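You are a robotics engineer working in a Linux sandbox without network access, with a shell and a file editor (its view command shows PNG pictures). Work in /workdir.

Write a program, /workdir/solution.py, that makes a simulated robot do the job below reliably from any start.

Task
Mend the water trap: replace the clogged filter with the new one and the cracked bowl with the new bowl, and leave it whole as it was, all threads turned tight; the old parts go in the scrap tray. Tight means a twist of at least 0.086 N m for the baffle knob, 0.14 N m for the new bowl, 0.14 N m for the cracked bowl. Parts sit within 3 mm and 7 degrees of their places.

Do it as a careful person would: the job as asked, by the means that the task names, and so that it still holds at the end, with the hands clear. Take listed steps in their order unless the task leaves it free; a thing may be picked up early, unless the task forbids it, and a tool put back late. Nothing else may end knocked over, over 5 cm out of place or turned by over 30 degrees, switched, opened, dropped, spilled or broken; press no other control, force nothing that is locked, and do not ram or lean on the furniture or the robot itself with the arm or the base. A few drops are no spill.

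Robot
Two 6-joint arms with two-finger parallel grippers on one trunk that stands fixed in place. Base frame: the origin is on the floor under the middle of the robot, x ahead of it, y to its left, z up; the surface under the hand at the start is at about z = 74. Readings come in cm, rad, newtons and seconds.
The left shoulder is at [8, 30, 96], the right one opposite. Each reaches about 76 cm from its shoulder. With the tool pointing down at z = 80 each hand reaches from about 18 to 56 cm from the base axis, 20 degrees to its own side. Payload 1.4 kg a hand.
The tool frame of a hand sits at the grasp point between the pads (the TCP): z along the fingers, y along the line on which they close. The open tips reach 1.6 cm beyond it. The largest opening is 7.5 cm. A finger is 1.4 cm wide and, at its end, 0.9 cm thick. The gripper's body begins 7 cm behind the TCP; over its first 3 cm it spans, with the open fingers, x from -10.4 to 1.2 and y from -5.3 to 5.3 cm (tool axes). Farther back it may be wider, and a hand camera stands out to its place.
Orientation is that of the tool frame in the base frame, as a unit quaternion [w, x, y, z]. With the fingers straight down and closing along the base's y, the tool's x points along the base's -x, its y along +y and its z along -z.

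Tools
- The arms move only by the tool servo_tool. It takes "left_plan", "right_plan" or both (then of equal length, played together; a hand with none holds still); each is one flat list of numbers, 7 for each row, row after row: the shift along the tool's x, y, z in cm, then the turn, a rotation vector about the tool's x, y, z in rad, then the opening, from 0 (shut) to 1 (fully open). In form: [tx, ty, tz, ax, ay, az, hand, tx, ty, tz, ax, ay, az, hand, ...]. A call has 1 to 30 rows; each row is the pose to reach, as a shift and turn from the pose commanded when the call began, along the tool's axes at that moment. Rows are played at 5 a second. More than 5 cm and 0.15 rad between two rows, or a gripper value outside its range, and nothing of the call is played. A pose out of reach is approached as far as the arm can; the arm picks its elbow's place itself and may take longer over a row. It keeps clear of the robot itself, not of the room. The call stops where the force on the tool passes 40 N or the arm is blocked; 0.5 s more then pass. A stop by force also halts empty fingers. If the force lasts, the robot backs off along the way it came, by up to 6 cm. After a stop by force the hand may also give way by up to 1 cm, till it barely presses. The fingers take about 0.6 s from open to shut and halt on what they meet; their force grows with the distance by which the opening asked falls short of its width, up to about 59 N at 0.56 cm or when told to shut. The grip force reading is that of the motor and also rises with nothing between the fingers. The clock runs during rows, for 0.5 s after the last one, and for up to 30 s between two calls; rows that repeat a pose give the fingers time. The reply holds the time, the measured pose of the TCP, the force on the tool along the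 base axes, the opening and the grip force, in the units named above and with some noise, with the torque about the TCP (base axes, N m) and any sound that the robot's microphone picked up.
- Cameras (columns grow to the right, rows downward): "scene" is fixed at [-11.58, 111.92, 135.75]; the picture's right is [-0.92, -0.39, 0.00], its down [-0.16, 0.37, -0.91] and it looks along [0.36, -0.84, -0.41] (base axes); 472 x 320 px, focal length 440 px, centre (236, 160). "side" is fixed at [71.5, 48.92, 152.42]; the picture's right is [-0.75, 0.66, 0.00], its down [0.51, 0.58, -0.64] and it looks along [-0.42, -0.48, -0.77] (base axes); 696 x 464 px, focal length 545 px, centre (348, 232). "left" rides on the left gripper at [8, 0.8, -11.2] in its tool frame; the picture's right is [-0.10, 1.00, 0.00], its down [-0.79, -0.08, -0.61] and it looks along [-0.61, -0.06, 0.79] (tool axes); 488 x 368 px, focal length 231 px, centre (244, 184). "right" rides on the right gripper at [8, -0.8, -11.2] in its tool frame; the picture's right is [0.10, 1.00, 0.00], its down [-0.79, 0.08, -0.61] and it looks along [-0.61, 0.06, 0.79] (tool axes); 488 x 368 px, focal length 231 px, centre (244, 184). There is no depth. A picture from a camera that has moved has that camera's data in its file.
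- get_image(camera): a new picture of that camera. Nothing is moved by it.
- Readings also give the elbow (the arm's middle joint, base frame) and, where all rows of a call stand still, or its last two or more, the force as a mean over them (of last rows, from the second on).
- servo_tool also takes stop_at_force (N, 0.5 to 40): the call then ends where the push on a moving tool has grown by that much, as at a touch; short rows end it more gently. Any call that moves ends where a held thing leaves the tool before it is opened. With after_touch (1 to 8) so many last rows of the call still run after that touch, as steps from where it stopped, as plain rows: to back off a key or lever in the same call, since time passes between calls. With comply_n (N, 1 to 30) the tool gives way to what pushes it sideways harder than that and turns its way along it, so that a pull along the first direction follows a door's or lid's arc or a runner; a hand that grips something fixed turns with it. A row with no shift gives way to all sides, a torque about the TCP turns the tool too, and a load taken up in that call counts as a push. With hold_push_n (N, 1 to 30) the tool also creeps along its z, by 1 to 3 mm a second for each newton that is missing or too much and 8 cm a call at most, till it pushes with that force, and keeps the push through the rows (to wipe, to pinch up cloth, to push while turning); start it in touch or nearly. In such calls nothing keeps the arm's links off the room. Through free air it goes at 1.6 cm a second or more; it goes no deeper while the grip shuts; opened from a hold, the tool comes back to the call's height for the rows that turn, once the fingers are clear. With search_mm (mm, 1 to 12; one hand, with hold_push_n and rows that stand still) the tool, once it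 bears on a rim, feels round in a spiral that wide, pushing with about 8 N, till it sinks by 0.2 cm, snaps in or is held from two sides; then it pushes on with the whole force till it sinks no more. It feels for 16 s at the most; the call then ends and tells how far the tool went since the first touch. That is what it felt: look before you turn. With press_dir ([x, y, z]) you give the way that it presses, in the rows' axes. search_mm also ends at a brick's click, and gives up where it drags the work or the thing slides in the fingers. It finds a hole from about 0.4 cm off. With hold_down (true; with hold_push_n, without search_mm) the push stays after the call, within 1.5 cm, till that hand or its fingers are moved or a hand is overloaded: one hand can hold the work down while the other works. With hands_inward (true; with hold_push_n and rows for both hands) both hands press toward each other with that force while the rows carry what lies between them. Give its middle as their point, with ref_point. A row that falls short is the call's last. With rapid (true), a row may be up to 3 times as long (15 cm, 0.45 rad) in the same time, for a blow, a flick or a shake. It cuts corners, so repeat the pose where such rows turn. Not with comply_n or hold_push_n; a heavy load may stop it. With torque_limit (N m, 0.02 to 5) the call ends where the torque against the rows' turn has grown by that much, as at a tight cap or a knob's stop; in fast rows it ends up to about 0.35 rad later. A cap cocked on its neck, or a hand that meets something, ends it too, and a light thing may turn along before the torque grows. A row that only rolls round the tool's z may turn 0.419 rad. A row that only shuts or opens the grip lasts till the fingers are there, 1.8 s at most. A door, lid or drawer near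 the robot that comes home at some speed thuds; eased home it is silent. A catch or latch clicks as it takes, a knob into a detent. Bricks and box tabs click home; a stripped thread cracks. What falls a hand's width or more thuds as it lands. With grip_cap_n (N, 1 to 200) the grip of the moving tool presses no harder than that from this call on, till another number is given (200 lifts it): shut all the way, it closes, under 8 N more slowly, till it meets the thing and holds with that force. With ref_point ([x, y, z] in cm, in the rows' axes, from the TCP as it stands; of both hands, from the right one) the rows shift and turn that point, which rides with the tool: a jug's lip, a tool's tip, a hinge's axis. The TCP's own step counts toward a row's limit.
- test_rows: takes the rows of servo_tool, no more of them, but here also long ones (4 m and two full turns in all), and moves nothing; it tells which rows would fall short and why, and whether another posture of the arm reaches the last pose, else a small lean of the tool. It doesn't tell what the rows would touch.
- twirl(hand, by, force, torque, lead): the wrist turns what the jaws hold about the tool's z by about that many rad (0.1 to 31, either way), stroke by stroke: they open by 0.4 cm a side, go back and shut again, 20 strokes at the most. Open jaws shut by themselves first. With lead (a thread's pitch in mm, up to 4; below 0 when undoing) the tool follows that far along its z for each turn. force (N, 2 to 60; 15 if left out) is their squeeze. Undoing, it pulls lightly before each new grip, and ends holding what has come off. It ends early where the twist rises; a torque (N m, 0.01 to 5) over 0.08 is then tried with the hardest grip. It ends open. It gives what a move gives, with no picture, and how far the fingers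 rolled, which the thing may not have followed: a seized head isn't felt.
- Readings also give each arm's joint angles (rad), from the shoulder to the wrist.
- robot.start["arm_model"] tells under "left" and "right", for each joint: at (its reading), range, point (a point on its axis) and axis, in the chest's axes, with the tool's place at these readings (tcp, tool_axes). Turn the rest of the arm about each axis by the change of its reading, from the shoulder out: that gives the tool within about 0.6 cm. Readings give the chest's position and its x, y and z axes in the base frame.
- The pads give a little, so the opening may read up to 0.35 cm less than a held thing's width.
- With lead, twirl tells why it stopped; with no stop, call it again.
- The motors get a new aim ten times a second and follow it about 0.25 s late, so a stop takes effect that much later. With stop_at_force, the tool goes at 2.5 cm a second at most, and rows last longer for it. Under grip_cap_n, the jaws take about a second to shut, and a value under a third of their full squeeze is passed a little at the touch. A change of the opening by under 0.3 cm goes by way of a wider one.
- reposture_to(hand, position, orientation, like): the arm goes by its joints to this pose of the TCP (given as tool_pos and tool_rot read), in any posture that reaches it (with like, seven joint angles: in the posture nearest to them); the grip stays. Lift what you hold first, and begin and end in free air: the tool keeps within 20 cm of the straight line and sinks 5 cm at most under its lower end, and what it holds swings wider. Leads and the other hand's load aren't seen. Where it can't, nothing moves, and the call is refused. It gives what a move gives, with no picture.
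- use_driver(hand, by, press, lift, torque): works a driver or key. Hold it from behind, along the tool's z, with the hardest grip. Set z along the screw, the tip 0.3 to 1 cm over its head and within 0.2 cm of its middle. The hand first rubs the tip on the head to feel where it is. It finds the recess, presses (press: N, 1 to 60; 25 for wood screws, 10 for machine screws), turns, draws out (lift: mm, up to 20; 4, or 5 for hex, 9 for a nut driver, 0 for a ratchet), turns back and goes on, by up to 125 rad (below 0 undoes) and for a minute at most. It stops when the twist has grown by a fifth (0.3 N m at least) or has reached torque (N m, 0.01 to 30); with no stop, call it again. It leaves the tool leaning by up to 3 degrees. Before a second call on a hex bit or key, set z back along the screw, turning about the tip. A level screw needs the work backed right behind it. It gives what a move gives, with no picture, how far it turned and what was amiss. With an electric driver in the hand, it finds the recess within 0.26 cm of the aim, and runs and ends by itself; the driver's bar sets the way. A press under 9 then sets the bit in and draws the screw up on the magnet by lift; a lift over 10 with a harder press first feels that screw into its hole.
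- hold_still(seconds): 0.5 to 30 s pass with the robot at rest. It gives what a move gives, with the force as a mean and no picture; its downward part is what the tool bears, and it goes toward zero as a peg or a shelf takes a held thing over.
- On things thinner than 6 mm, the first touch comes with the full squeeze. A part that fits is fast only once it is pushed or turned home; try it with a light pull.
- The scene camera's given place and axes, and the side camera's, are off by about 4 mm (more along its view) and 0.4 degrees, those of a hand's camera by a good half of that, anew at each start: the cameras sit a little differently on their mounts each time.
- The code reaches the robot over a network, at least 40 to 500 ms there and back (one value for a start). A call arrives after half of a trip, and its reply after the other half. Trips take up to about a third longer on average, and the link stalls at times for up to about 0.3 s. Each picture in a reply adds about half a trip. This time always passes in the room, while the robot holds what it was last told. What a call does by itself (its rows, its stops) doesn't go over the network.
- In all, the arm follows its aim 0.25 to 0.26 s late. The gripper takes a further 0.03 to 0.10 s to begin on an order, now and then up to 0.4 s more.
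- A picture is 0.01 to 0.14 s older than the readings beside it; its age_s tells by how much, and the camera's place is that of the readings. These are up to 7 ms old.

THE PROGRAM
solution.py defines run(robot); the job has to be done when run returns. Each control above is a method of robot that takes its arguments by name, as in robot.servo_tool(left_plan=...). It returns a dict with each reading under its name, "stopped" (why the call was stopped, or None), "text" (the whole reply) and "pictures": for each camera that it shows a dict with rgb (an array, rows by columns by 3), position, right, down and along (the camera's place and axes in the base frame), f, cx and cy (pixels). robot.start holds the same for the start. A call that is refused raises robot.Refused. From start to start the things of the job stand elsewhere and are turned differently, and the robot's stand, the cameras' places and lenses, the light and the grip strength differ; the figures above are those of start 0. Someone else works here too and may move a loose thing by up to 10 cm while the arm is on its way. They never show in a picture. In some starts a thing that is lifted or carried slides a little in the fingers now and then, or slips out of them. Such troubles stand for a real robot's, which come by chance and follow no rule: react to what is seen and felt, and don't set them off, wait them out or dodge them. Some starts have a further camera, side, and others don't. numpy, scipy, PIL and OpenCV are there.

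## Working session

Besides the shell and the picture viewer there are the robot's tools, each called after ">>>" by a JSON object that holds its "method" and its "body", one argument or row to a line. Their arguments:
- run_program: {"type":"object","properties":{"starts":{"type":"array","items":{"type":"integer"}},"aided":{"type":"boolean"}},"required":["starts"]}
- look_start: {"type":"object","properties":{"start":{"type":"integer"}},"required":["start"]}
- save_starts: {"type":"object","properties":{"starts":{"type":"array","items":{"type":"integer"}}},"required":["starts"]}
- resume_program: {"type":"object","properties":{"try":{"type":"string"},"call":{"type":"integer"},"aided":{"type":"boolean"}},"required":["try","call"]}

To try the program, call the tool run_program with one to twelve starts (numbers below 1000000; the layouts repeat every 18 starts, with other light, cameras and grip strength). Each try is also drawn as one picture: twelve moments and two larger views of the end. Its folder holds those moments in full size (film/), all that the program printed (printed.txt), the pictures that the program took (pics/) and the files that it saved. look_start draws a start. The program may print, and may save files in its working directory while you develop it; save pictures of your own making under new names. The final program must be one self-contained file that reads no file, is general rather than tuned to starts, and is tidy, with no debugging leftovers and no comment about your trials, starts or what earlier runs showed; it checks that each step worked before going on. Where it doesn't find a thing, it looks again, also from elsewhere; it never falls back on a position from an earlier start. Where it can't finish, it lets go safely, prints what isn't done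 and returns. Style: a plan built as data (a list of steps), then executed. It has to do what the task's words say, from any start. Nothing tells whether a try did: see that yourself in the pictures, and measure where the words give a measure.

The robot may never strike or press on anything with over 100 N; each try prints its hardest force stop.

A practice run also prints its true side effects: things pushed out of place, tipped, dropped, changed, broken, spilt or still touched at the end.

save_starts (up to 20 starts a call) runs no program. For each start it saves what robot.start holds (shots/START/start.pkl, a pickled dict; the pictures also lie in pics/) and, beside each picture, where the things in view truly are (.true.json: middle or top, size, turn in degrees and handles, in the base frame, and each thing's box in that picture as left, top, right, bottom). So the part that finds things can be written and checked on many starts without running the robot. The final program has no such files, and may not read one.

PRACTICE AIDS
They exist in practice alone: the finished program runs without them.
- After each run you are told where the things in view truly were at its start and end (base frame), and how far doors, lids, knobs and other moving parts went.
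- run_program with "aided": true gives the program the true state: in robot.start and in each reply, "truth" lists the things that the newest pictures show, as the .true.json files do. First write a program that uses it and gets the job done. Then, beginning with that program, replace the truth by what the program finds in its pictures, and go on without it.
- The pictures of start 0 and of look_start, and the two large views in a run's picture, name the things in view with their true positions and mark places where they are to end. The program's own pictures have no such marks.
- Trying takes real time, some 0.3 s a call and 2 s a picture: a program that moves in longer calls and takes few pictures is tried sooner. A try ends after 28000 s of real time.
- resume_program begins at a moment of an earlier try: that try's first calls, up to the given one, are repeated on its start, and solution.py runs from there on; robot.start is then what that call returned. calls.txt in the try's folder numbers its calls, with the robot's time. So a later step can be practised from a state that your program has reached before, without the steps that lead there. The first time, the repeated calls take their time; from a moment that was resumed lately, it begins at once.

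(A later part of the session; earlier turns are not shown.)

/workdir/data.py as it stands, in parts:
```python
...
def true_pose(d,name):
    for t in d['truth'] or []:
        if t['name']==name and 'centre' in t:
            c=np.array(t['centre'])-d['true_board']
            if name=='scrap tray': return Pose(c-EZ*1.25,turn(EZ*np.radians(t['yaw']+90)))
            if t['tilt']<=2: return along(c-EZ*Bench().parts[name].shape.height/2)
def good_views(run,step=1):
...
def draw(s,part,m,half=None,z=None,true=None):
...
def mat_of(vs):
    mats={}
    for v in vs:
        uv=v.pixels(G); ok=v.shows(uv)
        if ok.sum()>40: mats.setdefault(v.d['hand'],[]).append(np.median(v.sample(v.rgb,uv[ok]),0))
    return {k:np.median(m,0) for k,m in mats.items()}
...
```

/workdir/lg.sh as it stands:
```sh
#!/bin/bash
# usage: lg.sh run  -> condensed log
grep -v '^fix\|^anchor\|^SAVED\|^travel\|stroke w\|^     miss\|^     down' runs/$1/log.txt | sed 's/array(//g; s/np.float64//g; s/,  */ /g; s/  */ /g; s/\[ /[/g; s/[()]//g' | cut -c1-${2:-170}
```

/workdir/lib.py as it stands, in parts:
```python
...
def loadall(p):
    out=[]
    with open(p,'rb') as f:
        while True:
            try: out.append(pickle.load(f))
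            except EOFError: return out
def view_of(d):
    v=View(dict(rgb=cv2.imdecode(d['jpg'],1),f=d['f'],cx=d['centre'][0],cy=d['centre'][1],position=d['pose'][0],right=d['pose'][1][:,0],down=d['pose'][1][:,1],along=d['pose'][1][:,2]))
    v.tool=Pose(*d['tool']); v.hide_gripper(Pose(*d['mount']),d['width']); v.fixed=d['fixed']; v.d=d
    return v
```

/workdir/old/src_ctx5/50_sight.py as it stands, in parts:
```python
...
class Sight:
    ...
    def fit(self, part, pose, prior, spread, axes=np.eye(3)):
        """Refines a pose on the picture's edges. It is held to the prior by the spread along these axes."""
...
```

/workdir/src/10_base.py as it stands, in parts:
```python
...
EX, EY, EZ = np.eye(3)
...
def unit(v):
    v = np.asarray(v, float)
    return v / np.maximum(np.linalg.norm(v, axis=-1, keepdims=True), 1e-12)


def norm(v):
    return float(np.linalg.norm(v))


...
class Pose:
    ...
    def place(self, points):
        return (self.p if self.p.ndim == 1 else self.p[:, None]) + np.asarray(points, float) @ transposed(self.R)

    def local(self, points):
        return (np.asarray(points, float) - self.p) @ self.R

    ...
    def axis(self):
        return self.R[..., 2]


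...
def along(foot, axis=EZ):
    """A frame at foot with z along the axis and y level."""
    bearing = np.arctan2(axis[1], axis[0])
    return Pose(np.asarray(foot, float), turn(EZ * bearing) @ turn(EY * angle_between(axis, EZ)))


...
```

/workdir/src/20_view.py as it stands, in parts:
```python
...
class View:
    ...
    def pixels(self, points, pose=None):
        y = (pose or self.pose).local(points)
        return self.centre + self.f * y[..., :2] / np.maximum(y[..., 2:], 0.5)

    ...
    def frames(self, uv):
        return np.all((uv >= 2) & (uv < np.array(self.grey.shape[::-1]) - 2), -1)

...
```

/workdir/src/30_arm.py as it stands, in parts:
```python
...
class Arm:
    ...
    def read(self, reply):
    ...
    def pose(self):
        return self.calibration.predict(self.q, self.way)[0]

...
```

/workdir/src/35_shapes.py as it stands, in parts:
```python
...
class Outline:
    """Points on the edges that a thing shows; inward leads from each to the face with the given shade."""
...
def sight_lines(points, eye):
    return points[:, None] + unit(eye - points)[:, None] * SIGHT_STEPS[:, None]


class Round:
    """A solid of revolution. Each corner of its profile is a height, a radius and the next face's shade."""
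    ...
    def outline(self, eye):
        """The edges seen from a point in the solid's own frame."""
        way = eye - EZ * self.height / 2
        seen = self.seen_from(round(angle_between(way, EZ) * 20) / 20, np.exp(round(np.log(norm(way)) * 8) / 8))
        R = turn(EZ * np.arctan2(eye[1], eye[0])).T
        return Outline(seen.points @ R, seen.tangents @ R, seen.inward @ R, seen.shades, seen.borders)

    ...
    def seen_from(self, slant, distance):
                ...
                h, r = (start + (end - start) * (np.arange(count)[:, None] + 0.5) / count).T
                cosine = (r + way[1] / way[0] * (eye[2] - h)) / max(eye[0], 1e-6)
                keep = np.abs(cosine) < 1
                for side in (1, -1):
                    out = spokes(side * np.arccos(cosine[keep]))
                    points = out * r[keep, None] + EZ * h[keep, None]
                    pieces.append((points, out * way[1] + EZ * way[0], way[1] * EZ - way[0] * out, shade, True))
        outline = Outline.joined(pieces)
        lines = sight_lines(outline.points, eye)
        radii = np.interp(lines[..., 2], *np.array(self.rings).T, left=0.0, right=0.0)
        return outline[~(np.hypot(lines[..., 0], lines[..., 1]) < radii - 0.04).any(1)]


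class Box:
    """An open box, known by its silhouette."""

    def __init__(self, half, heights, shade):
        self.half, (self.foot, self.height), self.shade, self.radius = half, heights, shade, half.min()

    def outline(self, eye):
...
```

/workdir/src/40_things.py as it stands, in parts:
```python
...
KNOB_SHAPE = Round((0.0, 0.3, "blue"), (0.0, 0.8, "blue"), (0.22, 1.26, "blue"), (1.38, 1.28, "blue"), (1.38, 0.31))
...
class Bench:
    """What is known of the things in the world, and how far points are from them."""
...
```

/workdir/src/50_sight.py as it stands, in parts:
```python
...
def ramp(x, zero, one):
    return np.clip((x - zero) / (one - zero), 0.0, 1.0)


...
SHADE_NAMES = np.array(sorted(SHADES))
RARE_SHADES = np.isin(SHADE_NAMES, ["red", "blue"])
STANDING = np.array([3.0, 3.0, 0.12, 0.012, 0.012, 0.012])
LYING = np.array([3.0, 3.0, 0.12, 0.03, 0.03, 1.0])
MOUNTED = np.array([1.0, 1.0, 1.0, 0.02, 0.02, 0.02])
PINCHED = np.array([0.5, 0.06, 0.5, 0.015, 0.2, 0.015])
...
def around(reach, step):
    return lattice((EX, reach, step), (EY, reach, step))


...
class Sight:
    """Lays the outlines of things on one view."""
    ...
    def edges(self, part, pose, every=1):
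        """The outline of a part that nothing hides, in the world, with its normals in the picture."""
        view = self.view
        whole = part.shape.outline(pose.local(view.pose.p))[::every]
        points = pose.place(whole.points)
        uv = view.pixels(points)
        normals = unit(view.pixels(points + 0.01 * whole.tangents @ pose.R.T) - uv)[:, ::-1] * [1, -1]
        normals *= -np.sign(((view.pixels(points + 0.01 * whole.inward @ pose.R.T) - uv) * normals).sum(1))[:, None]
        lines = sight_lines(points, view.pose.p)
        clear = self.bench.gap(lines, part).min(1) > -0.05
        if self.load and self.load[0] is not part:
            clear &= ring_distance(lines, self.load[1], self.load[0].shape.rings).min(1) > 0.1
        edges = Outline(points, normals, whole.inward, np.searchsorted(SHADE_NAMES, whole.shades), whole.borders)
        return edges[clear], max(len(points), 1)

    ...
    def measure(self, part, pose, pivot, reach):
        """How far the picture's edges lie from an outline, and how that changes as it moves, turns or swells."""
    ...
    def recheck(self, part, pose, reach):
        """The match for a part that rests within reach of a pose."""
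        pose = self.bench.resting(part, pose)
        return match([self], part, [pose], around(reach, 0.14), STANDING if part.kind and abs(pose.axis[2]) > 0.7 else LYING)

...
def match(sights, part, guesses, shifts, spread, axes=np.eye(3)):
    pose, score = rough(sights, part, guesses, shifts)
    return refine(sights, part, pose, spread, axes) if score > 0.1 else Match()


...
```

```bash
cd /workdir && ./lg.sh 032_start9 170 | grep -v 'spot .* None None' | awk '/DROPPING/{p=1} p' | head -60; echo; ./lg.sh 032_start3 170 | grep -v 'spot .* None None\| confirm' | awk '/DROPPING/{p=1} p' | head -70
```

```text
DROPPING cracked bowl row 1 of 9
 confirm cracked bowl q 0.62 shown 1.00 [0.12 -0.46 0.13] 'E[-0.06 -0.04 0.1 ] t0'
===== 3 unscrew the baffle knob
 gauge baffle knob q 0.84 shown 2.00 [0.01 0.01 6.58] [-0.01 -0.01] 'E[0. 0.01 -0.03] t0'
strokes right 0.0 -1.2375345654954208 2.9124654345045644
 head 410 [0. 0. 0.] risen 0.083 still 0.054 rise [-0.08 -0.13 0.72] E[0.5 0.01 0.05] t0
 in hand baffle knob q 0.52 of 0.60 shift 0.02 err E[-0.03 0.03 -0.04] t1 w 2.48
===== 4 set the baffle knob aside
 in hand baffle knob q 0.66 of 0.60 shift 0.02 err E[0.05 0.07 -0.04] t1 w 2.48
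 confirm baffle knob q 0.64 shown 1.00 [0.04 -0.11 0.05] 'E[0.04 -0.02 0.04] t0'
===== 5 put the clogged filter in the scrap tray
choose clogged filter 6.67 'right' [-5.11 1.4 6.45] [0. 0. -1.] 2.2
 confirm clogged filter q 0.60 shown 0.95 [-0.1 -0.09 -0.04] 'E[0. -0.07 -0.04] t0'
 confirm clogged filter q 0.67 shown 0.95 [0.04 0.03 -0.07] 'E[0.04 -0.03 -0.07] t0'
 confirm clogged filter q 0.76 shown 0.95 [-0.02 -0.05 -0.01] 'E[0.03 -0.05 -0.01] t0'
 at the part miss [0.03 -0.06 -0.11]
 gripped clogged filter 1.79
 confirm clogged filter q 0.63 shown 0.94 [-0.07 0.08 -0.03] 'E[-0.06 0.06 -0.03] t0'
 in hand clogged filter q 0.74 of 0.65 shift 0.05 err E[-0.02 0.03 0. ] t1 w 1.79
DROPPING clogged filter row 3 of 19
 [177 servo_tool t=572] None ['heard: thud']
TROUBLE put the clogged filter in the scrap tray the clogged filter slipped out of the fingers
===== 5 put the clogged filter in the scrap tray
search clogged filter [-7.23 -11.61 7.23]
spot clogged filter 0.04 [-21.31 9.43 -0.07] [0.02 1. 0.01] E[-16.08 9.23 -9.76] t1
spot clogged filter 0.15 [1.41 -16.28 0.4 ] [-0.01 -0. 1. ] E[6.6 -17.69 -8.1 ] t1
===== 6 measure the bare stud
 gauge trap head q 0.64 shown 2.00 [-0. 0.03 0.04] [-0. -0.] 'E[0.5 0.02 0.09] t0'
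===== 7 put the new filter on the stud
choose new filter 5.39 'left' [5.32 11.61 2.25] [0. 0. -1.] 2.2
 confirm new filter q 0.97 shown 1.00 [-0.01 0.01 0.02] 'E[0.03 0.04 0.02] t0'
 confirm new filter q 0.97 shown 1.00 [0. 0.01 0.03] 'E[0.03 0.04 0.03] t0'
 confirm new filter q 0.81 shown 1.00 [0.04 -0.02 -0.03] 'E[0.05 0.03 -0.03] t0'
 at the part miss [-0.07 0.05 0.05]
 gripped new filter 1.8
 confirm new filter q 0.65 shown 1.00 [0. -0.04 -0.04] 'E[0.04 -0.03 -0.04] t0'
 in hand new filter q 0.66 of 0.64 shift 0.01 err E[0.07 0.03 -0.02] t1 w 1.80
 in hand new filter q 0.45 of 0.64 shift 0.01 err E[0.04 -0.06 0.02] t1 w 1.80
 in hand new filter q 0.45 of 0.64 shift 0.02 err E[0.01 -0.03 -0.01] t0 w 1.80
 in hand new filter q 0.46 of 0.64 shift 0.02 err E[0.01 -0.03 -0.01] t0 w 1.80
 dipped [-0.04 0.08 -0.44]
 in hand new filter q 0.44 of 0.64 shift 0.02 err E[0.07 -0.05 -0.03] t1 w 1.80
 gauge new filter q 0.75 shown 1.91 [-0.01 0.03 4.19] [0. 0.] 'E[-0.02 -0.05 -0.01] t0'
===== 8 put the baffle knob on the stud
choose baffle knob 5.60 'left' [-9.91 10.98 1.96] [-0.15 -0.26 -0.96] 2.2
 confirm baffle knob q 0.72 shown 1.00 [0.02 0. 0.02] 'E[0.04 -0.02 0.01] t0'
 confirm baffle knob q 0.68 shown 1.00 [-0.02 -0.03 0.11] 'E[0.02 -0.04 0.1 ] t0'
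 confirm baffle knob q 0.69 shown 1.00 [-0.01 -0. 0.12] 'E[0. -0.04 0.11] t0'
 at the part miss [0.08 -0.13 0.11]
 gripped baffle knob 2.5
 confirm baffle knob q 0.64 shown 1.00 [0.05 -0.04 0.12] 'E[0.02 -0.01 0.11] t0'
 in hand baffle knob q 0.63 of 0.63 shift 0.01 err E[-0.04 -0.06 -0.01] t0 w 2.50
DROPPING baffle knob row 13 of 17
TROUBLE put the baffle knob on the stud the baffle knob slipped out of the fingers
===== 8 put the baffle knob on the stud
search baffle knob [-4.9 1.81 12.97]
 gauge baffle knob q 0.00 shown 0.00 None
spot baffle knob 0.26 [0.55 -1.99 1.3 ] [-0.47 0.88 -0.02] E[-0.07 0.03 -0.01] t90
choose baffle knob -inf None
choose baffle knob -inf None

DROPPING cracked bowl row 0 of 9
===== 3 unscrew the baffle knob
spot scrap tray 0.01 [-4.63 -13.34 -0. ] [-0. -0. 1.] E[-0.14 -0.34 -0. ] t0
 gauge baffle knob q 0.82 shown 2.00 [0.02 -0.04 6.61] [0.01 0. ] 'E[0.02 -0.04 0. ] t0'
strokes right 0.0 -1.540629987083978 2.5593700129160073
 head 411 [0. 0. -0.05] risen 0.100 still 0.056 rise [-0.04 -0.07 0.79] E[0.42 -0.04 0.05] t0
 in hand baffle knob q 0.64 of 0.75 shift 0.04 err E[0.05 -0.02 0.05] t0 w 2.52
===== 4 set the baffle knob aside
DROPPING baffle knob row 7 of 13
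TROUBLE set the baffle knob aside the baffle knob slipped out of the fingers
===== 4 set the baffle knob aside
search baffle knob [-9.63 10.94 5.98]
spot baffle knob 0.38 [-8.01 8.94 -0.03] [0. -0. 1.] E[-0.01 0.04 -0.04] t0
===== 5 put the clogged filter in the scrap tray
choose clogged filter 6.45 'right' [-5.14 1.44 6.45] [0. 0. -1.] 2.2
 at the part miss [-0.02 -0.01 0.03]
 gripped clogged filter 1.82
 in hand clogged filter q 0.76 of 0.76 shift 0.03 err E[0.02 0.06 0.03] t1 w 1.79
 in hand clogged filter q 0.82 of 0.76 shift 0.04 err E[0.06 -0.02 -0. ] t0 w 1.79
===== 6 measure the bare stud
 gauge trap head q 0.61 shown 2.00 [0.04 0.13 0.02] [-0. -0.01] 'E[0.45 0.04 0.07] t0'
===== 7 put the new filter on the stud
choose new filter 5.32 'right' [-7.58 19.25 2.26] [0.26 -0.15 -0.96] 2.2
 at the part miss [-0.28 -0.04 -0.28]
 gripped new filter 1.76
 in hand new filter q 0.60 of 0.62 shift 0.01 err E[0.01 0.08 -0.07] t0 w 1.76
DROPPING new filter row 4 of 19
TROUBLE put the new filter on the stud the new filter slipped out of the fingers
===== 7 put the new filter on the stud
search new filter [-4.66 1.44 11.38]
 gauge new filter q 0.33 shown 1.51 [-0.02 0.13 3.84] [0.01 0. ] 'E[2.03 -16.95 3.84] t0'
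spot new filter 1.71 [-6.99 18.67 0.05] [0. 0.01 1. ] E[0.01 0.08 0.05] t0
choose new filter 5.39 'left' [-6.9 18.74 2.26] [-0.26 -0.15 -0.96] 2.2
 at the part miss [-0.07 -0. 0.01]
 gripped new filter 1.79
 in hand new filter q 0.71 of 0.64 shift 0.02 err E[0.02 0.03 0.01] t0 w 1.79
 in hand new filter q 0.71 of 0.64 shift 0.01 err E[0.06 0.05 0.05] t0 w 1.79
 in hand new filter q 0.72 of 0.64 shift 0.01 err E[0. 0. -0.02] t0 w 1.79
 in hand new filter q 0.75 of 0.64 shift 0.01 err E[0.05 0.04 0.01] t0 w 1.79
 dipped [-0.12 0.14 -0.55]
 in hand new filter q 0.81 of 0.64 shift 0.00 err E[-0.02 -0.02 -0.05] t1 w 1.79
 gauge new filter q 0.87 shown 1.90 [0.01 0.05 4.2 ] [0. -0.] 'E[-0.05 0.05 0. ] t0'
===== 8 put the baffle knob on the stud
choose baffle knob 5.81 'left' [-7.96 9.03 1.96] [-0.15 -0.26 -0.96] 2.2
 at the part miss [-0.03 -0.03 0.03]
 gripped baffle knob 2.48
 in hand baffle knob q 0.62 of 0.63 shift 0.01 err E[0.03 0.05 -0.05] t0 w 2.48
DROPPING baffle knob row 10 of 16
 [290 servo_tool t=845] None ['heard: thud']
TROUBLE put the baffle knob on the stud the baffle knob slipped out of the fingers
===== 8 put the baffle knob on the stud
search baffle knob [-4.61 1.87 13.27]
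 gauge baffle knob q 0.00 shown 0.00 None
no fix left pw 0.43
no fix left pw 0.00
TROUBLE put the baffle knob on the stud not found: baffle knob
===== 8 put the baffle knob on the stud
search baffle knob None
no fix left pw 0.44
no fix left pw 0.00
TROUBLE put the baffle knob on the stud not found: baffle knob
===== 8 put the baffle knob on the stud
search baffle knob None
no fix left pw 0.44
no fix left pw 0.00
TROUBLE put the baffle knob on the stud not found: baffle knob
===== 8 put the baffle knob on the stud
search baffle knob None
no fix left pw 0.56
no fix left pw 0.46
```

```bash
cd /workdir && grep -c 'SLID?' runs/0[23]*/log.txt | grep -v ':0'; grep -h -B1 -A1 'SLID?' runs/02[6-9]*/log.txt runs/03*/log.txt | sed 's/array(//g; s/np.float64//g; s/,  */ /g; s/  */ /g; s/\[ /[/g; s/[()]//g' | grep 'SLID\|in hand' | cut -c1-170 | head -60
```

```text
runs/031_start10/log.txt:2
runs/031_start5/log.txt:1
runs/032_start11/log.txt:1
 in hand clogged filter q 0.75 of 0.55 shift 0.11 err E[0.05 0.06 -0.02] t0 w 1.84
SLID? clogged filter sunk 0.79 tipped 0.81 [-0.02 -0.08 0.09 -0.02 -0.02 -0. ] 'E[0.03 -0.01 0.07] t0'
 in hand new bowl q 0.54 of 0.73 shift 0.10 err E[0.07 0.01 -0.01] t0 w 3.99
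SLID? new bowl sunk 0.57 tipped 0.63 [0.06 0.01 0.08 -0.01 0. 0. ] 'E[0.14 0.03 0.03] t0'
 in hand baffle knob q 0.66 of 0.67 shift 0.14 err E[0.03 0.11 0.09] t1 w 2.48
SLID? baffle knob sunk 0.67 tipped 0.68 [0.01 0.02 -0.27 0.01 -0.01 -0. ] 'E[0.04 0.13 -0.18] t1'
 in hand baffle knob q 0.25 of 0.37 shift 0.12 err E[0.03 0.11 0.07] t90 w 2.47
SLID? baffle knob sunk 0.24 tipped 0.53 [0.86 0.04 -1.19 3.12 0.36 -0.06] 'E[1.05 0.09 -0.99] t90'
```

```bash
cd /workdir && cat lib.py data.py t31.py t28.py | head -150
```

```text
import sys,glob,pickle,numpy as np
exec(open('/workdir/src/05_dev.py').read())
LOG=print
for f in sorted(glob.glob('/workdir/src/[1-8]*.py')): exec(compile(open(f).read(),f,'exec'))
def loadall(p):
    out=[]
    with open(p,'rb') as f:
        while True:
            try: out.append(pickle.load(f))
            except EOFError: return out
def view_of(d):
    v=View(dict(rgb=cv2.imdecode(d['jpg'],1),f=d['f'],cx=d['centre'][0],cy=d['centre'][1],position=d['pose'][0],right=d['pose'][1][:,0],down=d['pose'][1][:,1],along=d['pose'][1][:,2]))
    v.tool=Pose(*d['tool']); v.hide_gripper(Pose(*d['mount']),d['width']); v.fixed=d['fixed']; v.d=d
    return v
from lib import *
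RUNS=['020_start8','023_start1','023_start3','023_start4','023_start16','025_start1','025_start7','025_start13']
KINDS={'cracked bowl':BOWL,'new bowl':BOWL,'baffle knob':KNOB,'new filter':FILTER,'clogged filter':FILTER}
def true_pose(d,name):
    for t in d['truth'] or []:
        if t['name']==name and 'centre' in t:
            c=np.array(t['centre'])-d['true_board']
            if name=='scrap tray': return Pose(c-EZ*1.25,turn(EZ*np.radians(t['yaw']+90)))
            if t['tilt']<=2: return along(c-EZ*Bench().parts[name].shape.height/2)
def good_views(run,step=1):
    V=loadall('runs/%s/views.pkl'%run); out=[]
    for k,d in enumerate(V):
        if k%step: continue
        v=view_of(d); v.k=k; v.run=run
        sh=np.array(V[-1 if d['hand']==V[-1]['hand'] else [i for i,e in enumerate(V) if e['hand']==d['hand']][-1]]['board'])-d['board']
        v.pose=v.pose.moved(-sh); v.tool=v.tool.moved(-sh); v.width=d['width']
        out.append(v)
    return out

G=np.array(list(itertools.product(np.arange(-12.,13,1.3),np.arange(-4.,18,1.3),[0.])))
def sights(run,step=1,limit=200):
    vs=[v for v in good_views(run) if v.fixed][:limit]; mats={}
    for v in vs:
        uv=v.pixels(G); ok=v.shows(uv)
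        if ok.sum()>40: mats.setdefault(v.d['hand'],[]).append(np.median(v.sample(v.rgb,uv[ok]),0))
    last={}
    for v in vs:
        for t in v.d['truth']:
            if 'centre' in t: last[t['name']]=t
        if v.k%step: continue
        b=Bench(); b.head.pose=along([-5,1.5,0]); d=dict(v.d,truth=list(last.values()))
        for n,p in b.parts.items(): p.pose=true_pose(d,n)
        b.tray.pose=true_pose(d,'scrap tray')
        s=Sight(v,np.median(mats[v.d['hand']],0),b); s.fresh=[t['name'] for t in v.d['truth'] if 'centre' in t]
        yield s
def draw(s,part,m,half=None,z=None,true=None):
    v=s.view; e=s.last; hit,shade=s.fit
    uv=v.pixels(e.points); c=(uv.min(0)+uv.max(0))/2; half=half or int(np.ptp(uv,axis=0).max()/2+8); z=z or 300/(2*half)
    x,y=int(c[0])-half,int(c[1])-half
    im=cv2.copyMakeBorder(v.rgb.astype(np.uint8)[...,::-1].copy(),300,300,300,300,0)[y+300:y+300+2*half,x+300:x+300+2*half]
    im=cv2.resize(im,(300,300),interpolation=cv2.INTER_CUBIC)
    for u,h,sh in zip(uv,hit,shade): cv2.circle(im,tuple(int(a) for a in (u-[x,y])*z),1,(int(255*(1-sh)),int(255*h),int(255*(1-h))),-1)
    return im

import glob as _g
SURVEYS=sorted(r[5:] for r in _g.glob('runs/026_*'))+RUNS
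def mat_of(vs):
    mats={}
    for v in vs:
        uv=v.pixels(G); ok=v.shows(uv)
        if ok.sum()>40: mats.setdefault(v.d['hand'],[]).append(np.median(v.sample(v.rgb,uv[ok]),0))
    return {k:np.median(m,0) for k,m in mats.items()}
def survey_of(run):
    vs=good_views(run)[:12]; mats=mat_of(vs); b=Bench(); T={}
    for v in vs:
        for t in v.d['truth']:
            if 'centre' in t: T[t['name']]=np.array(t['centre'])-v.d['true_board']
    return b,[Sight(v,mats[v.d['hand']],b) for v in vs],T
from lib import *
run,tag=sys.argv[1],int(sys.argv[2]); lo,hi=int(sys.argv[3]),int(sys.argv[4])
V=loadall(f'runs/{run}/views.pkl'); C={c[0]:c for c in loadall(f'runs/{run}/calls.pkl')}
V={d['n']:d for d in V}
for n in range(lo,hi):
    if n in V: d=V[n]; print(n,'   LOOK tag',d['tag'],d['hand'],d['tool'][0],'axis',d['tool'][1][:,2],'fixed',d['fixed'],'q',d['q'])
    elif n in C:
        _,name,k,r=C[n]; h='left' if 'left_plan' in k else 'right'
        print(n,name,h,len(k.get(h+'_plan',[]))//7,np.array(r[h+'_tool_pos']),'F',np.array(r[h+'_ft_force']),'w',r[h+'_width'])
if len(sys.argv)>5:
    for n in range(lo,hi):
        if n in V:
            T={t['name']:t for t in V[n]['truth'] if 'centre' in t}
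            print(n,*[(T[k]['centre'],T[k]['foot_top_z'],T[k]['tilt'],T[k]['yaw']) for k in (sys.argv[5],'water trap head') if k in T])
exec(open('lib.py').read())
import types
def load(p):
    import re
    raw=open(p,'rb').read()
    class U(pickle.Unpickler):
        def find_class(s,m,n):
            if n in globals() and not m.startswith(('numpy','builtins','copyreg','functools')): return globals()[n]
            return super().find_class(m,n)
    import io
    job,k,n,known=U(io.BytesIO(raw)).load()
    class R: pass
    r=R(); r.known=known; r.board=np.array(known['repair board']['centre'])
    for a in job.arms: a.robot=r
    job.grips_tried=[]
    for nm,p in Bench().parts.items():
        q=job.bench.parts[nm]; q.kind,q.shape,q.marks,q.enough=p.kind,p.shape,p.marks,p.enough
    return job
if __name__=='__main__':
    job=load('runs/029_start16/state_7_198.pkl')
    b=job.bench; part=b.parts['new filter']
    print(part.pose.p, job.arms[0].calibration.board, [(n,p.pose and p.pose.p) for n,p in b.parts.items()])
    for arm in job.arms:
      for spare in (1.3,):
        opening=part.kind.width+spare
        for lean in (-0.55,-0.3,-0.15,0,0.15,0.3,0.42,0.55):
            tools=part.pose@batch([grip(part.kind,s,lean) for s in SPINS])
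            low=b.floor_gap(tools.place(hand_points(opening))).min(-1)
            tools=tools.moved(EZ*np.clip(0.22-low,0,0.65)[:,None])
            fl=b.floor_gap(tools.place(hand_points(opening))).min(-1)
            pts=tools.place(hand_points(opening))
            gap=np.min([b.gap(pts+EZ*h,part).min(-1) for h in (0,2.2,4.5)],0)
            room=np.minimum(arm.room(tools),arm.room(tools.moved(EZ*4.5)))
            for k in range(24):
                if room[k]>-0.1: print(arm.name,'lean',lean,'spin %.2f'%SPINS[k],'low %.2f fl %.2f gap %.2f room %.3f'%(low[k],fl[k],gap[k],room[k]))
```

```bash
cd /workdir && cat > t33.py <<'EOF'
from lib import *
# crops around a named true thing: run name lo hi
run,name,lo,hi=sys.argv[1],sys.argv[2],int(sys.argv[3]),int(sys.argv[4])
V=[d for d in loadall(f'runs/{run}/views.pkl') if lo<=d['n']<hi]
tiles=[]
for d in V:
    T={t['name']:t for t in d['truth'] if 'centre' in t}
    if name not in T: continue
    v=view_of(d); c=np.array(T[name]['centre'])-d['true_board']
    uv=v.pixels(c[None])[0]; dist=norm(c-v.pose.p)
    if dist>float(sys.argv[5]) or not v.frames(uv): continue
    half=int(2.4*v.f/v.pose.local(c)[2])
    im=cv2.copyMakeBorder(v.rgb.astype(np.uint8)[...,::-1].copy(),300,300,300,300,0)
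    x,y=int(uv[0])+300,int(uv[1])+300
    im=cv2.resize(im[y-half:y+half,x-half:x+half],(240,240),interpolation=cv2.INTER_CUBIC)
    im=np.clip(255*(im/255.)**0.7,0,255).astype(np.uint8)
    cv2.putText(im,'%d t%d'%(d['n'],T[name]['tilt']),(2,14),0,0.5,(0,255,255),1)
    tiles.append(im); last=T[name]
print(len(tiles),last)
tiles=tiles[::max(1,len(tiles)//18)][:18]
while len(tiles)%6: tiles.append(np.zeros_like(tiles[0]))
cv2.imwrite('view/crops.png',np.vstack([np.hstack(tiles[i:i+6]) for i in range(0,len(tiles),6)]))
EOF
python3 t33.py 032_start11 'baffle knob' 175 420 21
```

```text
57 {'name': 'baffle knob', 'centre': [40.0, 11.1, 76.3], 'size': [2.6, 2.6, 1.4], 'yaw': -89.0, 'tilt': 90, 'foot_top_z': [74.7, 77.8]}
```

View /workdir/view/crops.png

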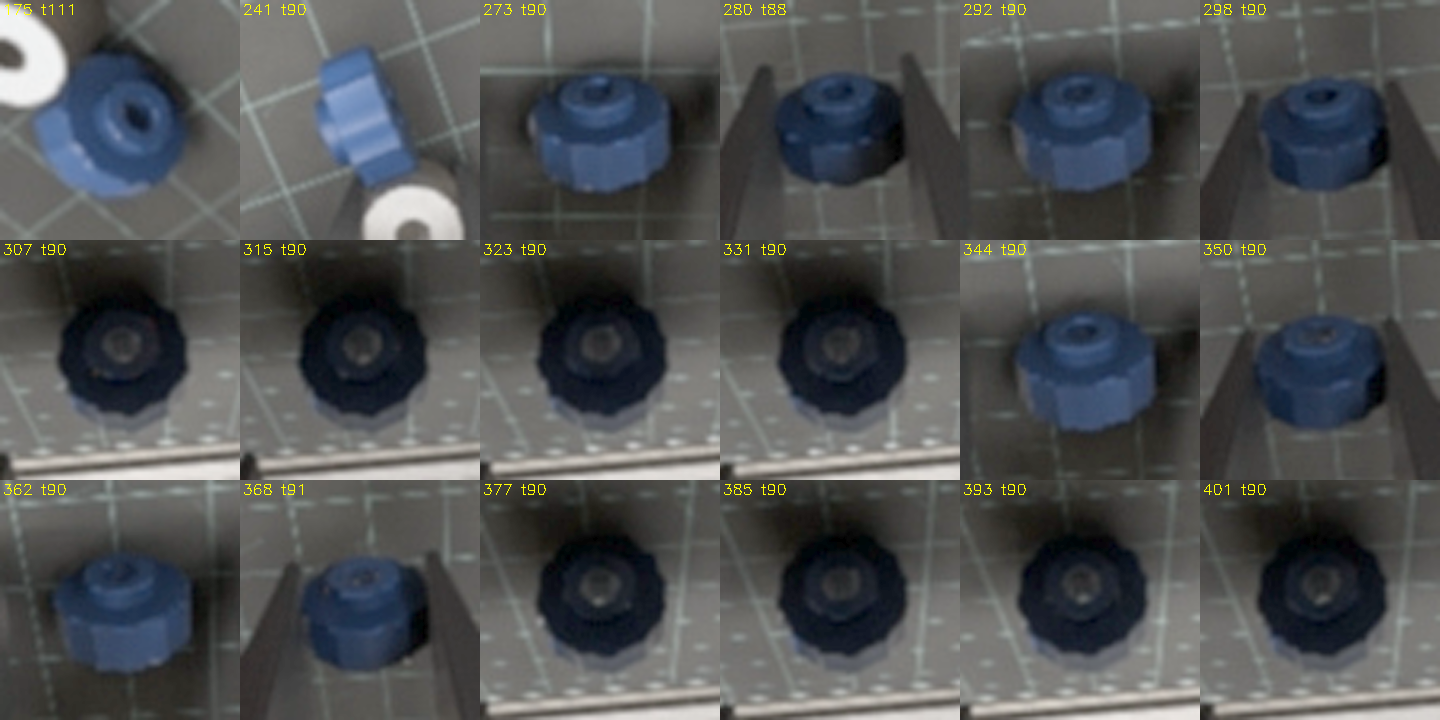

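```bash
cd /workdir && cat > t34.py <<'EOF'
from data import *
def run_sights(run,lo,hi,name,maxdist=24):
    vs=[v for v in good_views(run) if v.fixed]; mats=mat_of(vs); last={}
    for v in vs:
        for t in v.d['truth']:
            if 'centre' in t: last[t['name']]=t
        T={t['name']:t for t in v.d['truth'] if 'centre' in t}
        if not lo<=v.d['n']<hi or name not in T: continue
        c=np.array(T[name]['centre'])-v.d['true_board']
        if norm(c-v.pose.p)>maxdist or not v.frames(v.pixels(c[None])[0]): continue
        b=Bench(); b.head.pose=along([-5,1.5,0]); d=dict(v.d,truth=list(last.values()))
        for n,p in b.parts.items(): p.pose=true_pose(d,n)
        b.tray.pose=true_pose(d,'scrap tray')
        s=Sight(v,mats[v.d['hand']],b); s.T=T[name]; s.c=c
        yield s
def sheet(tiles,name='view/crops.png',cols=5):
    tiles=list(tiles)
    while len(tiles)%cols: tiles.append(np.zeros_like(tiles[0]))
    cv2.imwrite(name,np.vstack([np.hstack(tiles[i:i+cols]) for i in range(0,len(tiles),cols)]))
if __name__=='__main__':
    tiles=[]
    for run,lo,hi,ax in (('032_start12',215,300,unit([0.06,1,0])),('032_start8',205,240,unit([0.58,-0.81,0]))):
        for s in list(run_sights(run,lo,hi,'new filter'))[:24:3]:
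            if s.T['tilt']<80: continue
            part=s.bench.parts['new filter']; m=s.recheck(part,along(s.c-ax*1.2,ax),0.5)
            if m.pose is None: continue
            print(s.view.d['n'],'q %.2f'%m.quality,m.pose.place(EZ*1.2)-s.c,[np.round(x.mean(),2) for x in s.fit])
            tiles.append(draw(s,part,m))
    sheet(tiles[:15])
EOF
python3 t34.py
```

```text
248 q 0.45 [0.07 0.16 0.02] [np.float64(0.87), np.float32(0.45)]
267 q 0.56 [ 0.04 -0.08 -0.11] [np.float64(0.89), np.float32(0.55)]
278 q 0.44 [ 0.05  0.04 -0.02] [np.float64(0.83), np.float32(0.45)]
294 q 0.54 [ 0.04 -0.11 -0.14] [np.float64(0.9), np.float32(0.53)]
```

View /workdir/view/crops.png

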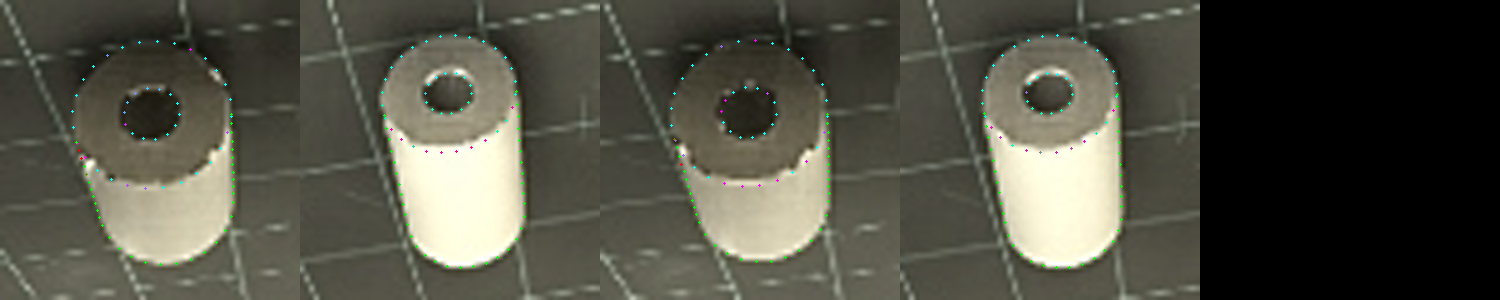

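```bash
cd /workdir && cp -r src old/src_ctx8a && python3 - <<'EOF'
import re
p='src/50_sight.py'; s=open(p).read()
s=s.replace('''RARE_SHADES = np.isin(SHADE_NAMES, ["red", "blue"])
''','''RARE_SHADES = np.isin(SHADE_NAMES, ["red", "blue"])
# The light comes from above, so a part that lies shows white where it was pale, and pale where it was white.
SHADES_LYING = np.searchsorted(SHADE_NAMES, [{"white": "pale", "pale": "white"}.get(name, name) for name in SHADE_NAMES])
''')
s=s.replace('''        edges = Outline(points, normals, whole.inward, np.searchsorted(SHADE_NAMES, whole.shades), whole.borders)
''','''        shades = np.searchsorted(SHADE_NAMES, whole.shades)
        edges = Outline(points, normals, whole.inward, shades if abs(pose.axis[2]) > 0.6 else SHADES_LYING[shades], whole.borders)
''')
open(p,'w').write(s)
EOF
python3 t34.py; cat > t35.py <<'EOF'
from t34 import *
def knob(rb,hb,r0,r1,H=1.38): return Round((0.0,0.3,'blue'),(0.0,rb,'blue'),(hb,rb,'blue'),(hb,r0,'blue'),(H,r1,'blue'),(H,0.31))
cands={'old':KNOB_SHAPE,'a':knob(0.62,0.4,1.27,1.28),'b':knob(0.62,0.33,1.26,1.28),'c':knob(0.55,0.4,1.25,1.25,1.4),'d':knob(0.7,0.4,1.25,1.25,1.4)}
L=[s for s in run_sights('032_start11',240,420,'baffle knob',21) if s.T['tilt']>80][::2]
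U=[s for r in ('032_start7','031_start2','031_start16','031_start1','032_start3') for s in list(run_sights(r,100,330,'baffle knob',21))[::3] if s.T['tilt']<2]
print(len(L),len(U))
for k,shape in cands.items():
    out=[]
    for s in U:
        part=s.bench.parts['baffle knob']; part.shape=shape; pose=along(s.c-EZ*0.7)
        m=match([s],part,[pose],around(0.3,0.14),STANDING)
        if m.pose is not None and m.shown>0.5: out.append([m.quality,*(m.pose.place(EZ*0.7)-s.c),s.fit[0].mean()])
    out=np.array(out); print(k,'upright q,err,hit',out.mean(0),out.std(0))
    for sign in (1,-1):
        out=[]
        for s in L:
            part=s.bench.parts['baffle knob']; part.shape=shape; ax=EX*sign
            m=s.recheck(part,along(s.c-ax*0.7,ax),0.6)
            if m.pose is not None: out.append([m.quality,*(m.pose.place(EZ*0.7)-s.c),s.fit[0].mean()])
        out=np.array(out); print('   lying',sign,out.mean(0),out.std(0))
tiles=[]
for s in L[:10]:
    part=s.bench.parts['baffle knob']; part.shape=cands['a']; m=s.recheck(part,along(s.c-EX*0.7,EX),0.6); tiles.append(draw(s,part,m))
for s in U[::len(U)//5][:5]:
    part=s.bench.parts['baffle knob']; part.shape=cands['a']; m=match([s],part,[along(s.c-EZ*0.7)],around(0.3,0.14),STANDING); tiles.append(draw(s,part,m))
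sheet(tiles)
EOF
python3 t35.py
```

```text
248 q 0.68 [0.07 0.16 0.03] [np.float64(0.87), np.float32(0.79)]
267 q 0.92 [ 0.04 -0.08 -0.11] [np.float64(0.89), np.float32(0.96)]
278 q 0.69 [ 0.05  0.04 -0.02] [np.float64(0.83), np.float32(0.81)]
294 q 0.90 [ 0.04 -0.11 -0.14] [np.float64(0.9), np.float32(0.94)]
27 55
old upright q,err,hit [ 0.68 -0.01  0.04 -0.04  0.79] [0.09 0.06 0.05 0.1  0.06]
   lying 1 [ 0.51  0.12 -0.   -0.39  0.77] [0.21 0.26 0.15 1.   0.13]
   lying -1 [ 0.51  0.38  0.02 -0.12  0.75] [0.16 0.22 0.07 0.07 0.1 ]
a upright q,err,hit [0.7  0.   0.02 0.01 0.82] [0.08 0.04 0.03 0.08 0.04]
   lying 1 [ 0.42  0.04  0.02 -0.07  0.68] [0.1  0.09 0.04 0.07 0.08]
   lying -1 [ 0.5   0.41  0.03 -0.07  0.74] [0.14 0.21 0.03 0.09 0.06]
b upright q,err,hit [ 0.7  -0.    0.02 -0.01  0.82] [0.08 0.04 0.04 0.08 0.05]
   lying 1 [ 0.42  0.01  0.03 -0.07  0.67] [0.1  0.17 0.04 0.09 0.06]
   lying -1 [ 0.52  0.4   0.04 -0.1   0.77] [0.14 0.23 0.04 0.09 0.06]
c upright q,err,hit [0.69 0.   0.   0.11 0.8 ] [0.08 0.06 0.05 0.09 0.05]
   lying 1 [ 0.42 -0.01  0.04 -0.06  0.66] [0.1  0.18 0.04 0.09 0.07]
   lying -1 [ 0.51  0.31  0.03 -0.03  0.76] [0.14 0.27 0.06 0.09 0.05]
d upright q,err,hit [0.69 0.   0.   0.11 0.8 ] [0.08 0.06 0.05 0.09 0.05]
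   lying 1 [ 0.49  0.01  0.04 -0.07  0.77] [0.11 0.14 0.03 0.1  0.06]
   lying -1 [ 0.51  0.31  0.04 -0.04  0.76] [0.14 0.27 0.03 0.1  0.05]Traceback (most recent call last):
  File "/workdir/t35.py", line 23, in <module>
    part=s.bench.parts['baffle knob']; part.shape=cands['a']; m=s.recheck(part,along(s.c-EX*0.7,EX),0.6); tiles.append(draw(s,part,m))
                                                                                                                       ~~~~^^^^^^^^^^
  File "/workdir/data.py", line 37, in draw
    v=s.view; e=s.last; hit,shade=s.fit
                ^^^^^^
AttributeError: 'Sight' object has no attribute 'last'
```

View /workdir/view/crops.png

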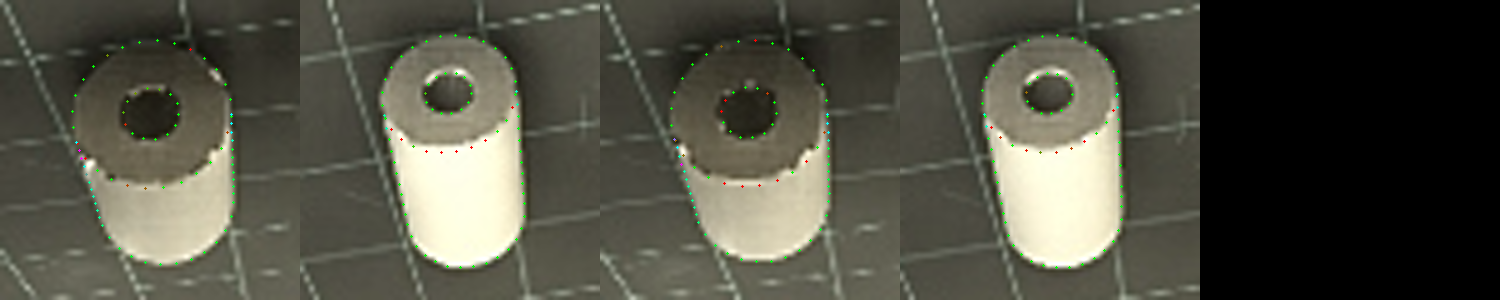

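```bash
cd /workdir && python3 - <<'EOF'
p='src/35_shapes.py'; s=open(p).read()
s=s.replace('''        lines = sight_lines(outline.points, eye)
        radii = np.interp(lines[..., 2], *np.array(self.rings).T, left=0.0, right=0.0)
        return outline[~(np.hypot(lines[..., 0], lines[..., 1]) < radii - 0.04).any(1)]
''','''        lines = sight_lines(outline.points, eye)
        if len(set(self.shades)) == 1:
            outline.borders = outline.borders & ~self.pierced(2 * outline.points[:, None] - lines, 0.15)
        return outline[~self.pierced(lines, 0.04)]

    def pierced(self, lines, depth):
        """Which of these lines run through the solid by at least this much."""
        radii = np.interp(lines[..., 2], *np.array(self.rings).T, left=0.0, right=0.0)
        return (np.hypot(lines[..., 0], lines[..., 1]) < radii - depth).any(1)
''')
open(p,'w').write(s)
EOF
cat > t35.py <<'EOF'
from t34 import *
def knob(rb,hb,r0,r1,H=1.38): return Round((0.0,0.3,'blue'),(0.0,rb,'blue'),(hb,rb,'blue'),(hb,r0,'blue'),(H,r1,'blue'),(H,0.31))
cands={'old':KNOB_SHAPE,'a':knob(0.7,0.4,1.27,1.28),'b':knob(0.75,0.4,1.26,1.27),'c':knob(0.7,0.36,1.26,1.28,1.39)}
L=[s for s in run_sights('032_start11',240,420,'baffle knob',21) if s.T['tilt']>80 and s.view.opening>3 and abs(s.T['yaw']+90)<8][::2]
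U=[s for r in ('032_start7','031_start2','031_start16','031_start1','032_start3') for s in list(run_sights(r,100,330,'baffle knob',21))[::3] if s.T['tilt']<2]
print(len(L),len(U))
if __name__=='__main__':
  for k,shape in cands.items():
    out=[]
    for s in U:
        part=s.bench.parts['baffle knob']; part.shape=shape; pose=along(s.c-EZ*0.7)
        m=match([s],part,[pose],around(0.3,0.14),STANDING)
        if m.pose is not None and m.shown>0.5: out.append([m.quality,*(m.pose.place(EZ*0.7)-s.c),s.fit[0].mean()])
    out=np.array(out); print(k,'upright q,err,hit',out.mean(0),out.std(0))
    for sign in (1,-1):
        out=[]
        for s in L:
            part=s.bench.parts['baffle knob']; part.shape=shape; ax=EX*sign
            m=s.recheck(part,along(s.c-ax*0.7,ax),0.6)
            if m.pose is not None: out.append([m.quality,*(m.pose.place(EZ*0.7)-s.c),s.fit[0].mean()])
        out=np.array(out); print('   lying',sign,out.mean(0),out.std(0))
  tiles=[]
  for s in L[:10]:
    part=s.bench.parts['baffle knob']; part.shape=cands['a']; m=s.recheck(part,along(s.c-EX*0.7,EX),0.6)
    if m.pose: tiles.append(draw(s,part,m)); print(s.view.d['n'],'%.2f'%m.quality,[x.mean() for x in s.fit])
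  for s in U[::len(U)//5][:5]:
    part=s.bench.parts['baffle knob']; part.shape=cands['a']; m=match([s],part,[along(s.c-EZ*0.7)],around(0.3,0.14),STANDING)
    if m.pose: tiles.append(draw(s,part,m))
  sheet(tiles)
EOF
python3 t35.py
```

```text
20 55
old upright q,err,hit [ 0.76 -0.    0.02  0.    0.79] [0.06 0.04 0.04 0.04 0.06]
   lying 1 [ 0.63  0.25  0.03 -0.09  0.74] [0.2  0.1  0.03 0.05 0.08]
   lying -1 [ 0.63  0.49  0.03 -0.12  0.74] [0.22 0.12 0.04 0.06 0.08]
a upright q,err,hit [0.79 0.01 0.01 0.03 0.82] [0.06 0.03 0.03 0.04 0.04]
   lying 1 [ 0.65  0.12  0.03 -0.08  0.74] [0.19 0.09 0.03 0.07 0.06]
   lying -1 [ 0.64  0.44  0.03 -0.07  0.74] [0.22 0.17 0.03 0.08 0.07]
b upright q,err,hit [0.79 0.01 0.   0.06 0.81] [0.06 0.04 0.04 0.03 0.04]
   lying 1 [ 0.62  0.15  0.03 -0.09  0.68] [0.17 0.1  0.04 0.07 0.06]
   lying -1 [ 0.65  0.5   0.03 -0.07  0.76] [0.2  0.11 0.03 0.08 0.03]
c upright q,err,hit [0.79 0.   0.01 0.02 0.82] [0.06 0.03 0.04 0.04 0.05]
   lying 1 [ 0.65  0.11  0.03 -0.07  0.75] [0.19 0.06 0.03 0.06 0.07]
   lying -1 [ 0.65  0.5   0.03 -0.08  0.76] [0.22 0.19 0.04 0.08 0.06]
270 0.75 [np.float64(0.6981835077660946), np.float32(0.98275864)]
285 0.78 [np.float64(0.7288639894794419), np.float32(0.98275864)]
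292 0.66 [np.float64(0.6767738691036932), np.float32(0.9722286)]
305 0.82 [np.float64(0.8252873894772499), np.float32(0.9924852)]
310 0.38 [np.float64(0.7343070355612772), np.float32(0.60437065)]
315 0.61 [np.float64(0.7222955855969682), np.float32(0.88441485)]
321 0.83 [np.float64(0.8241728669009082), np.float32(0.9905923)]
326 0.26 [np.float64(0.6332878423854615), np.float32(0.5411199)]
331 0.64 [np.float64(0.770918476701284), np.float32(0.8862139)]
341 0.76 [np.float64(0.7155482387546827), np.float32(0.98275864)]
```

View /workdir/view/crops.png

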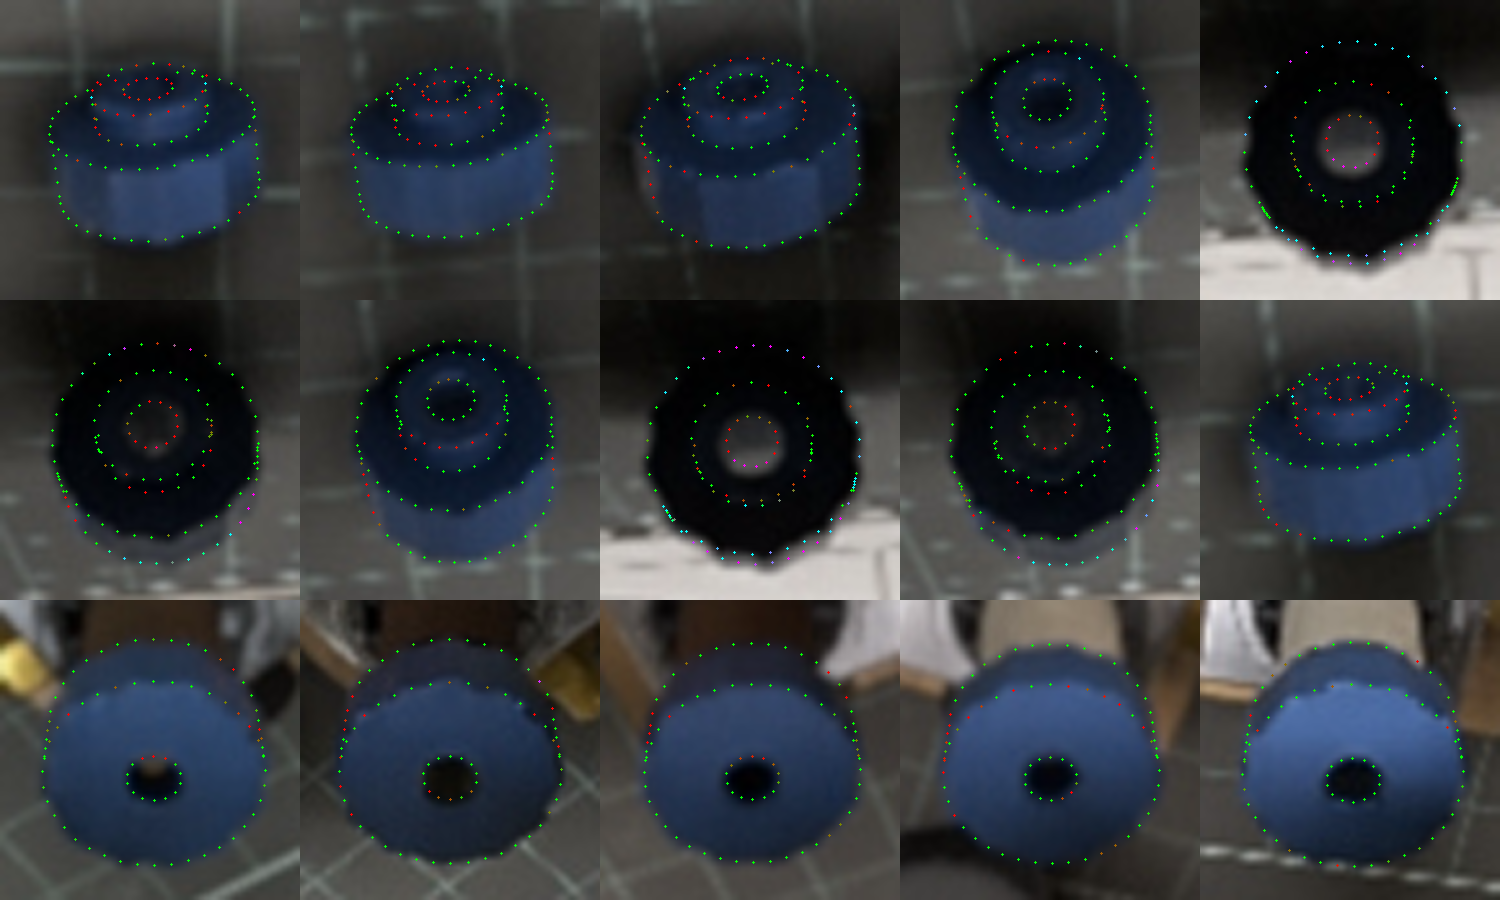

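```bash
cd /workdir && sed -i 's/^KNOB_SHAPE = .*/KNOB_SHAPE = Round((0.0, 0.3, "blue"), (0.0, 0.68, "blue"), (0.37, 0.68, "blue"), (0.37, 1.26, "blue"),\n                   (1.39, 1.28, "blue"), (1.39, 0.31))/' src/40_things.py && cat > t36.py <<'EOF'
from t35 import *
def flipped(pose): return along(pose.place(EZ*1.76),-pose.axis)
def ev(s,part,pose):
    found,J,strength,shade,borders,share=s.measure(part,pose,pose.p,1.5)
    y=pose.local(s.last.points); r=np.hypot(y[:,0],y[:,1])
    k=(r>0.5)&(r<0.9)
    return k.sum(), np.mean(strength[k]) if k.any() else 0, np.mean(ramp(strength[k],0.015,0.04)) if k.any() else 0
L=[s for s in run_sights('032_start11',170,420,'baffle knob',24) if s.T['tilt']>80 and s.view.opening>3 and abs(s.T['yaw']+90)<8]
U=[s for r in ('032_start7','031_start2','031_start16','031_start1','032_start3','031_start5','031_start10','032_start12','032_start8') for s in list(run_sights(r,100,330,'baffle knob',24))[::2] if s.T['tilt']<2]
out=[]
for s in L:
    part=s.bench.parts['baffle knob']; m=s.recheck(part,along(s.c+EX*0.9,-EX),0.6)
    if m.pose: out.append([m.quality,*ev(s,part,flipped(m.pose))])
out=np.array(out); print(np.percentile(out,[0,10,50,90,100],axis=0)*[1,1,100,1])
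out=[]
for s in U:
    part=s.bench.parts['baffle knob']; m=match([s],part,[along(s.c-EZ*0.7)],around(0.3,0.14),STANDING)
    if m.pose and m.quality>0.5 and m.shown>0.6: out.append([m.quality,*ev(s,part,flipped(m.pose))])
out=np.array(out); print(len(out)); print(np.percentile(out,[0,10,50,90,97,100],axis=0)*[1,1,100,1])
EOF
python3 t36.py
```

```text
bash:  3054 Killed                     python3 t36.py
```

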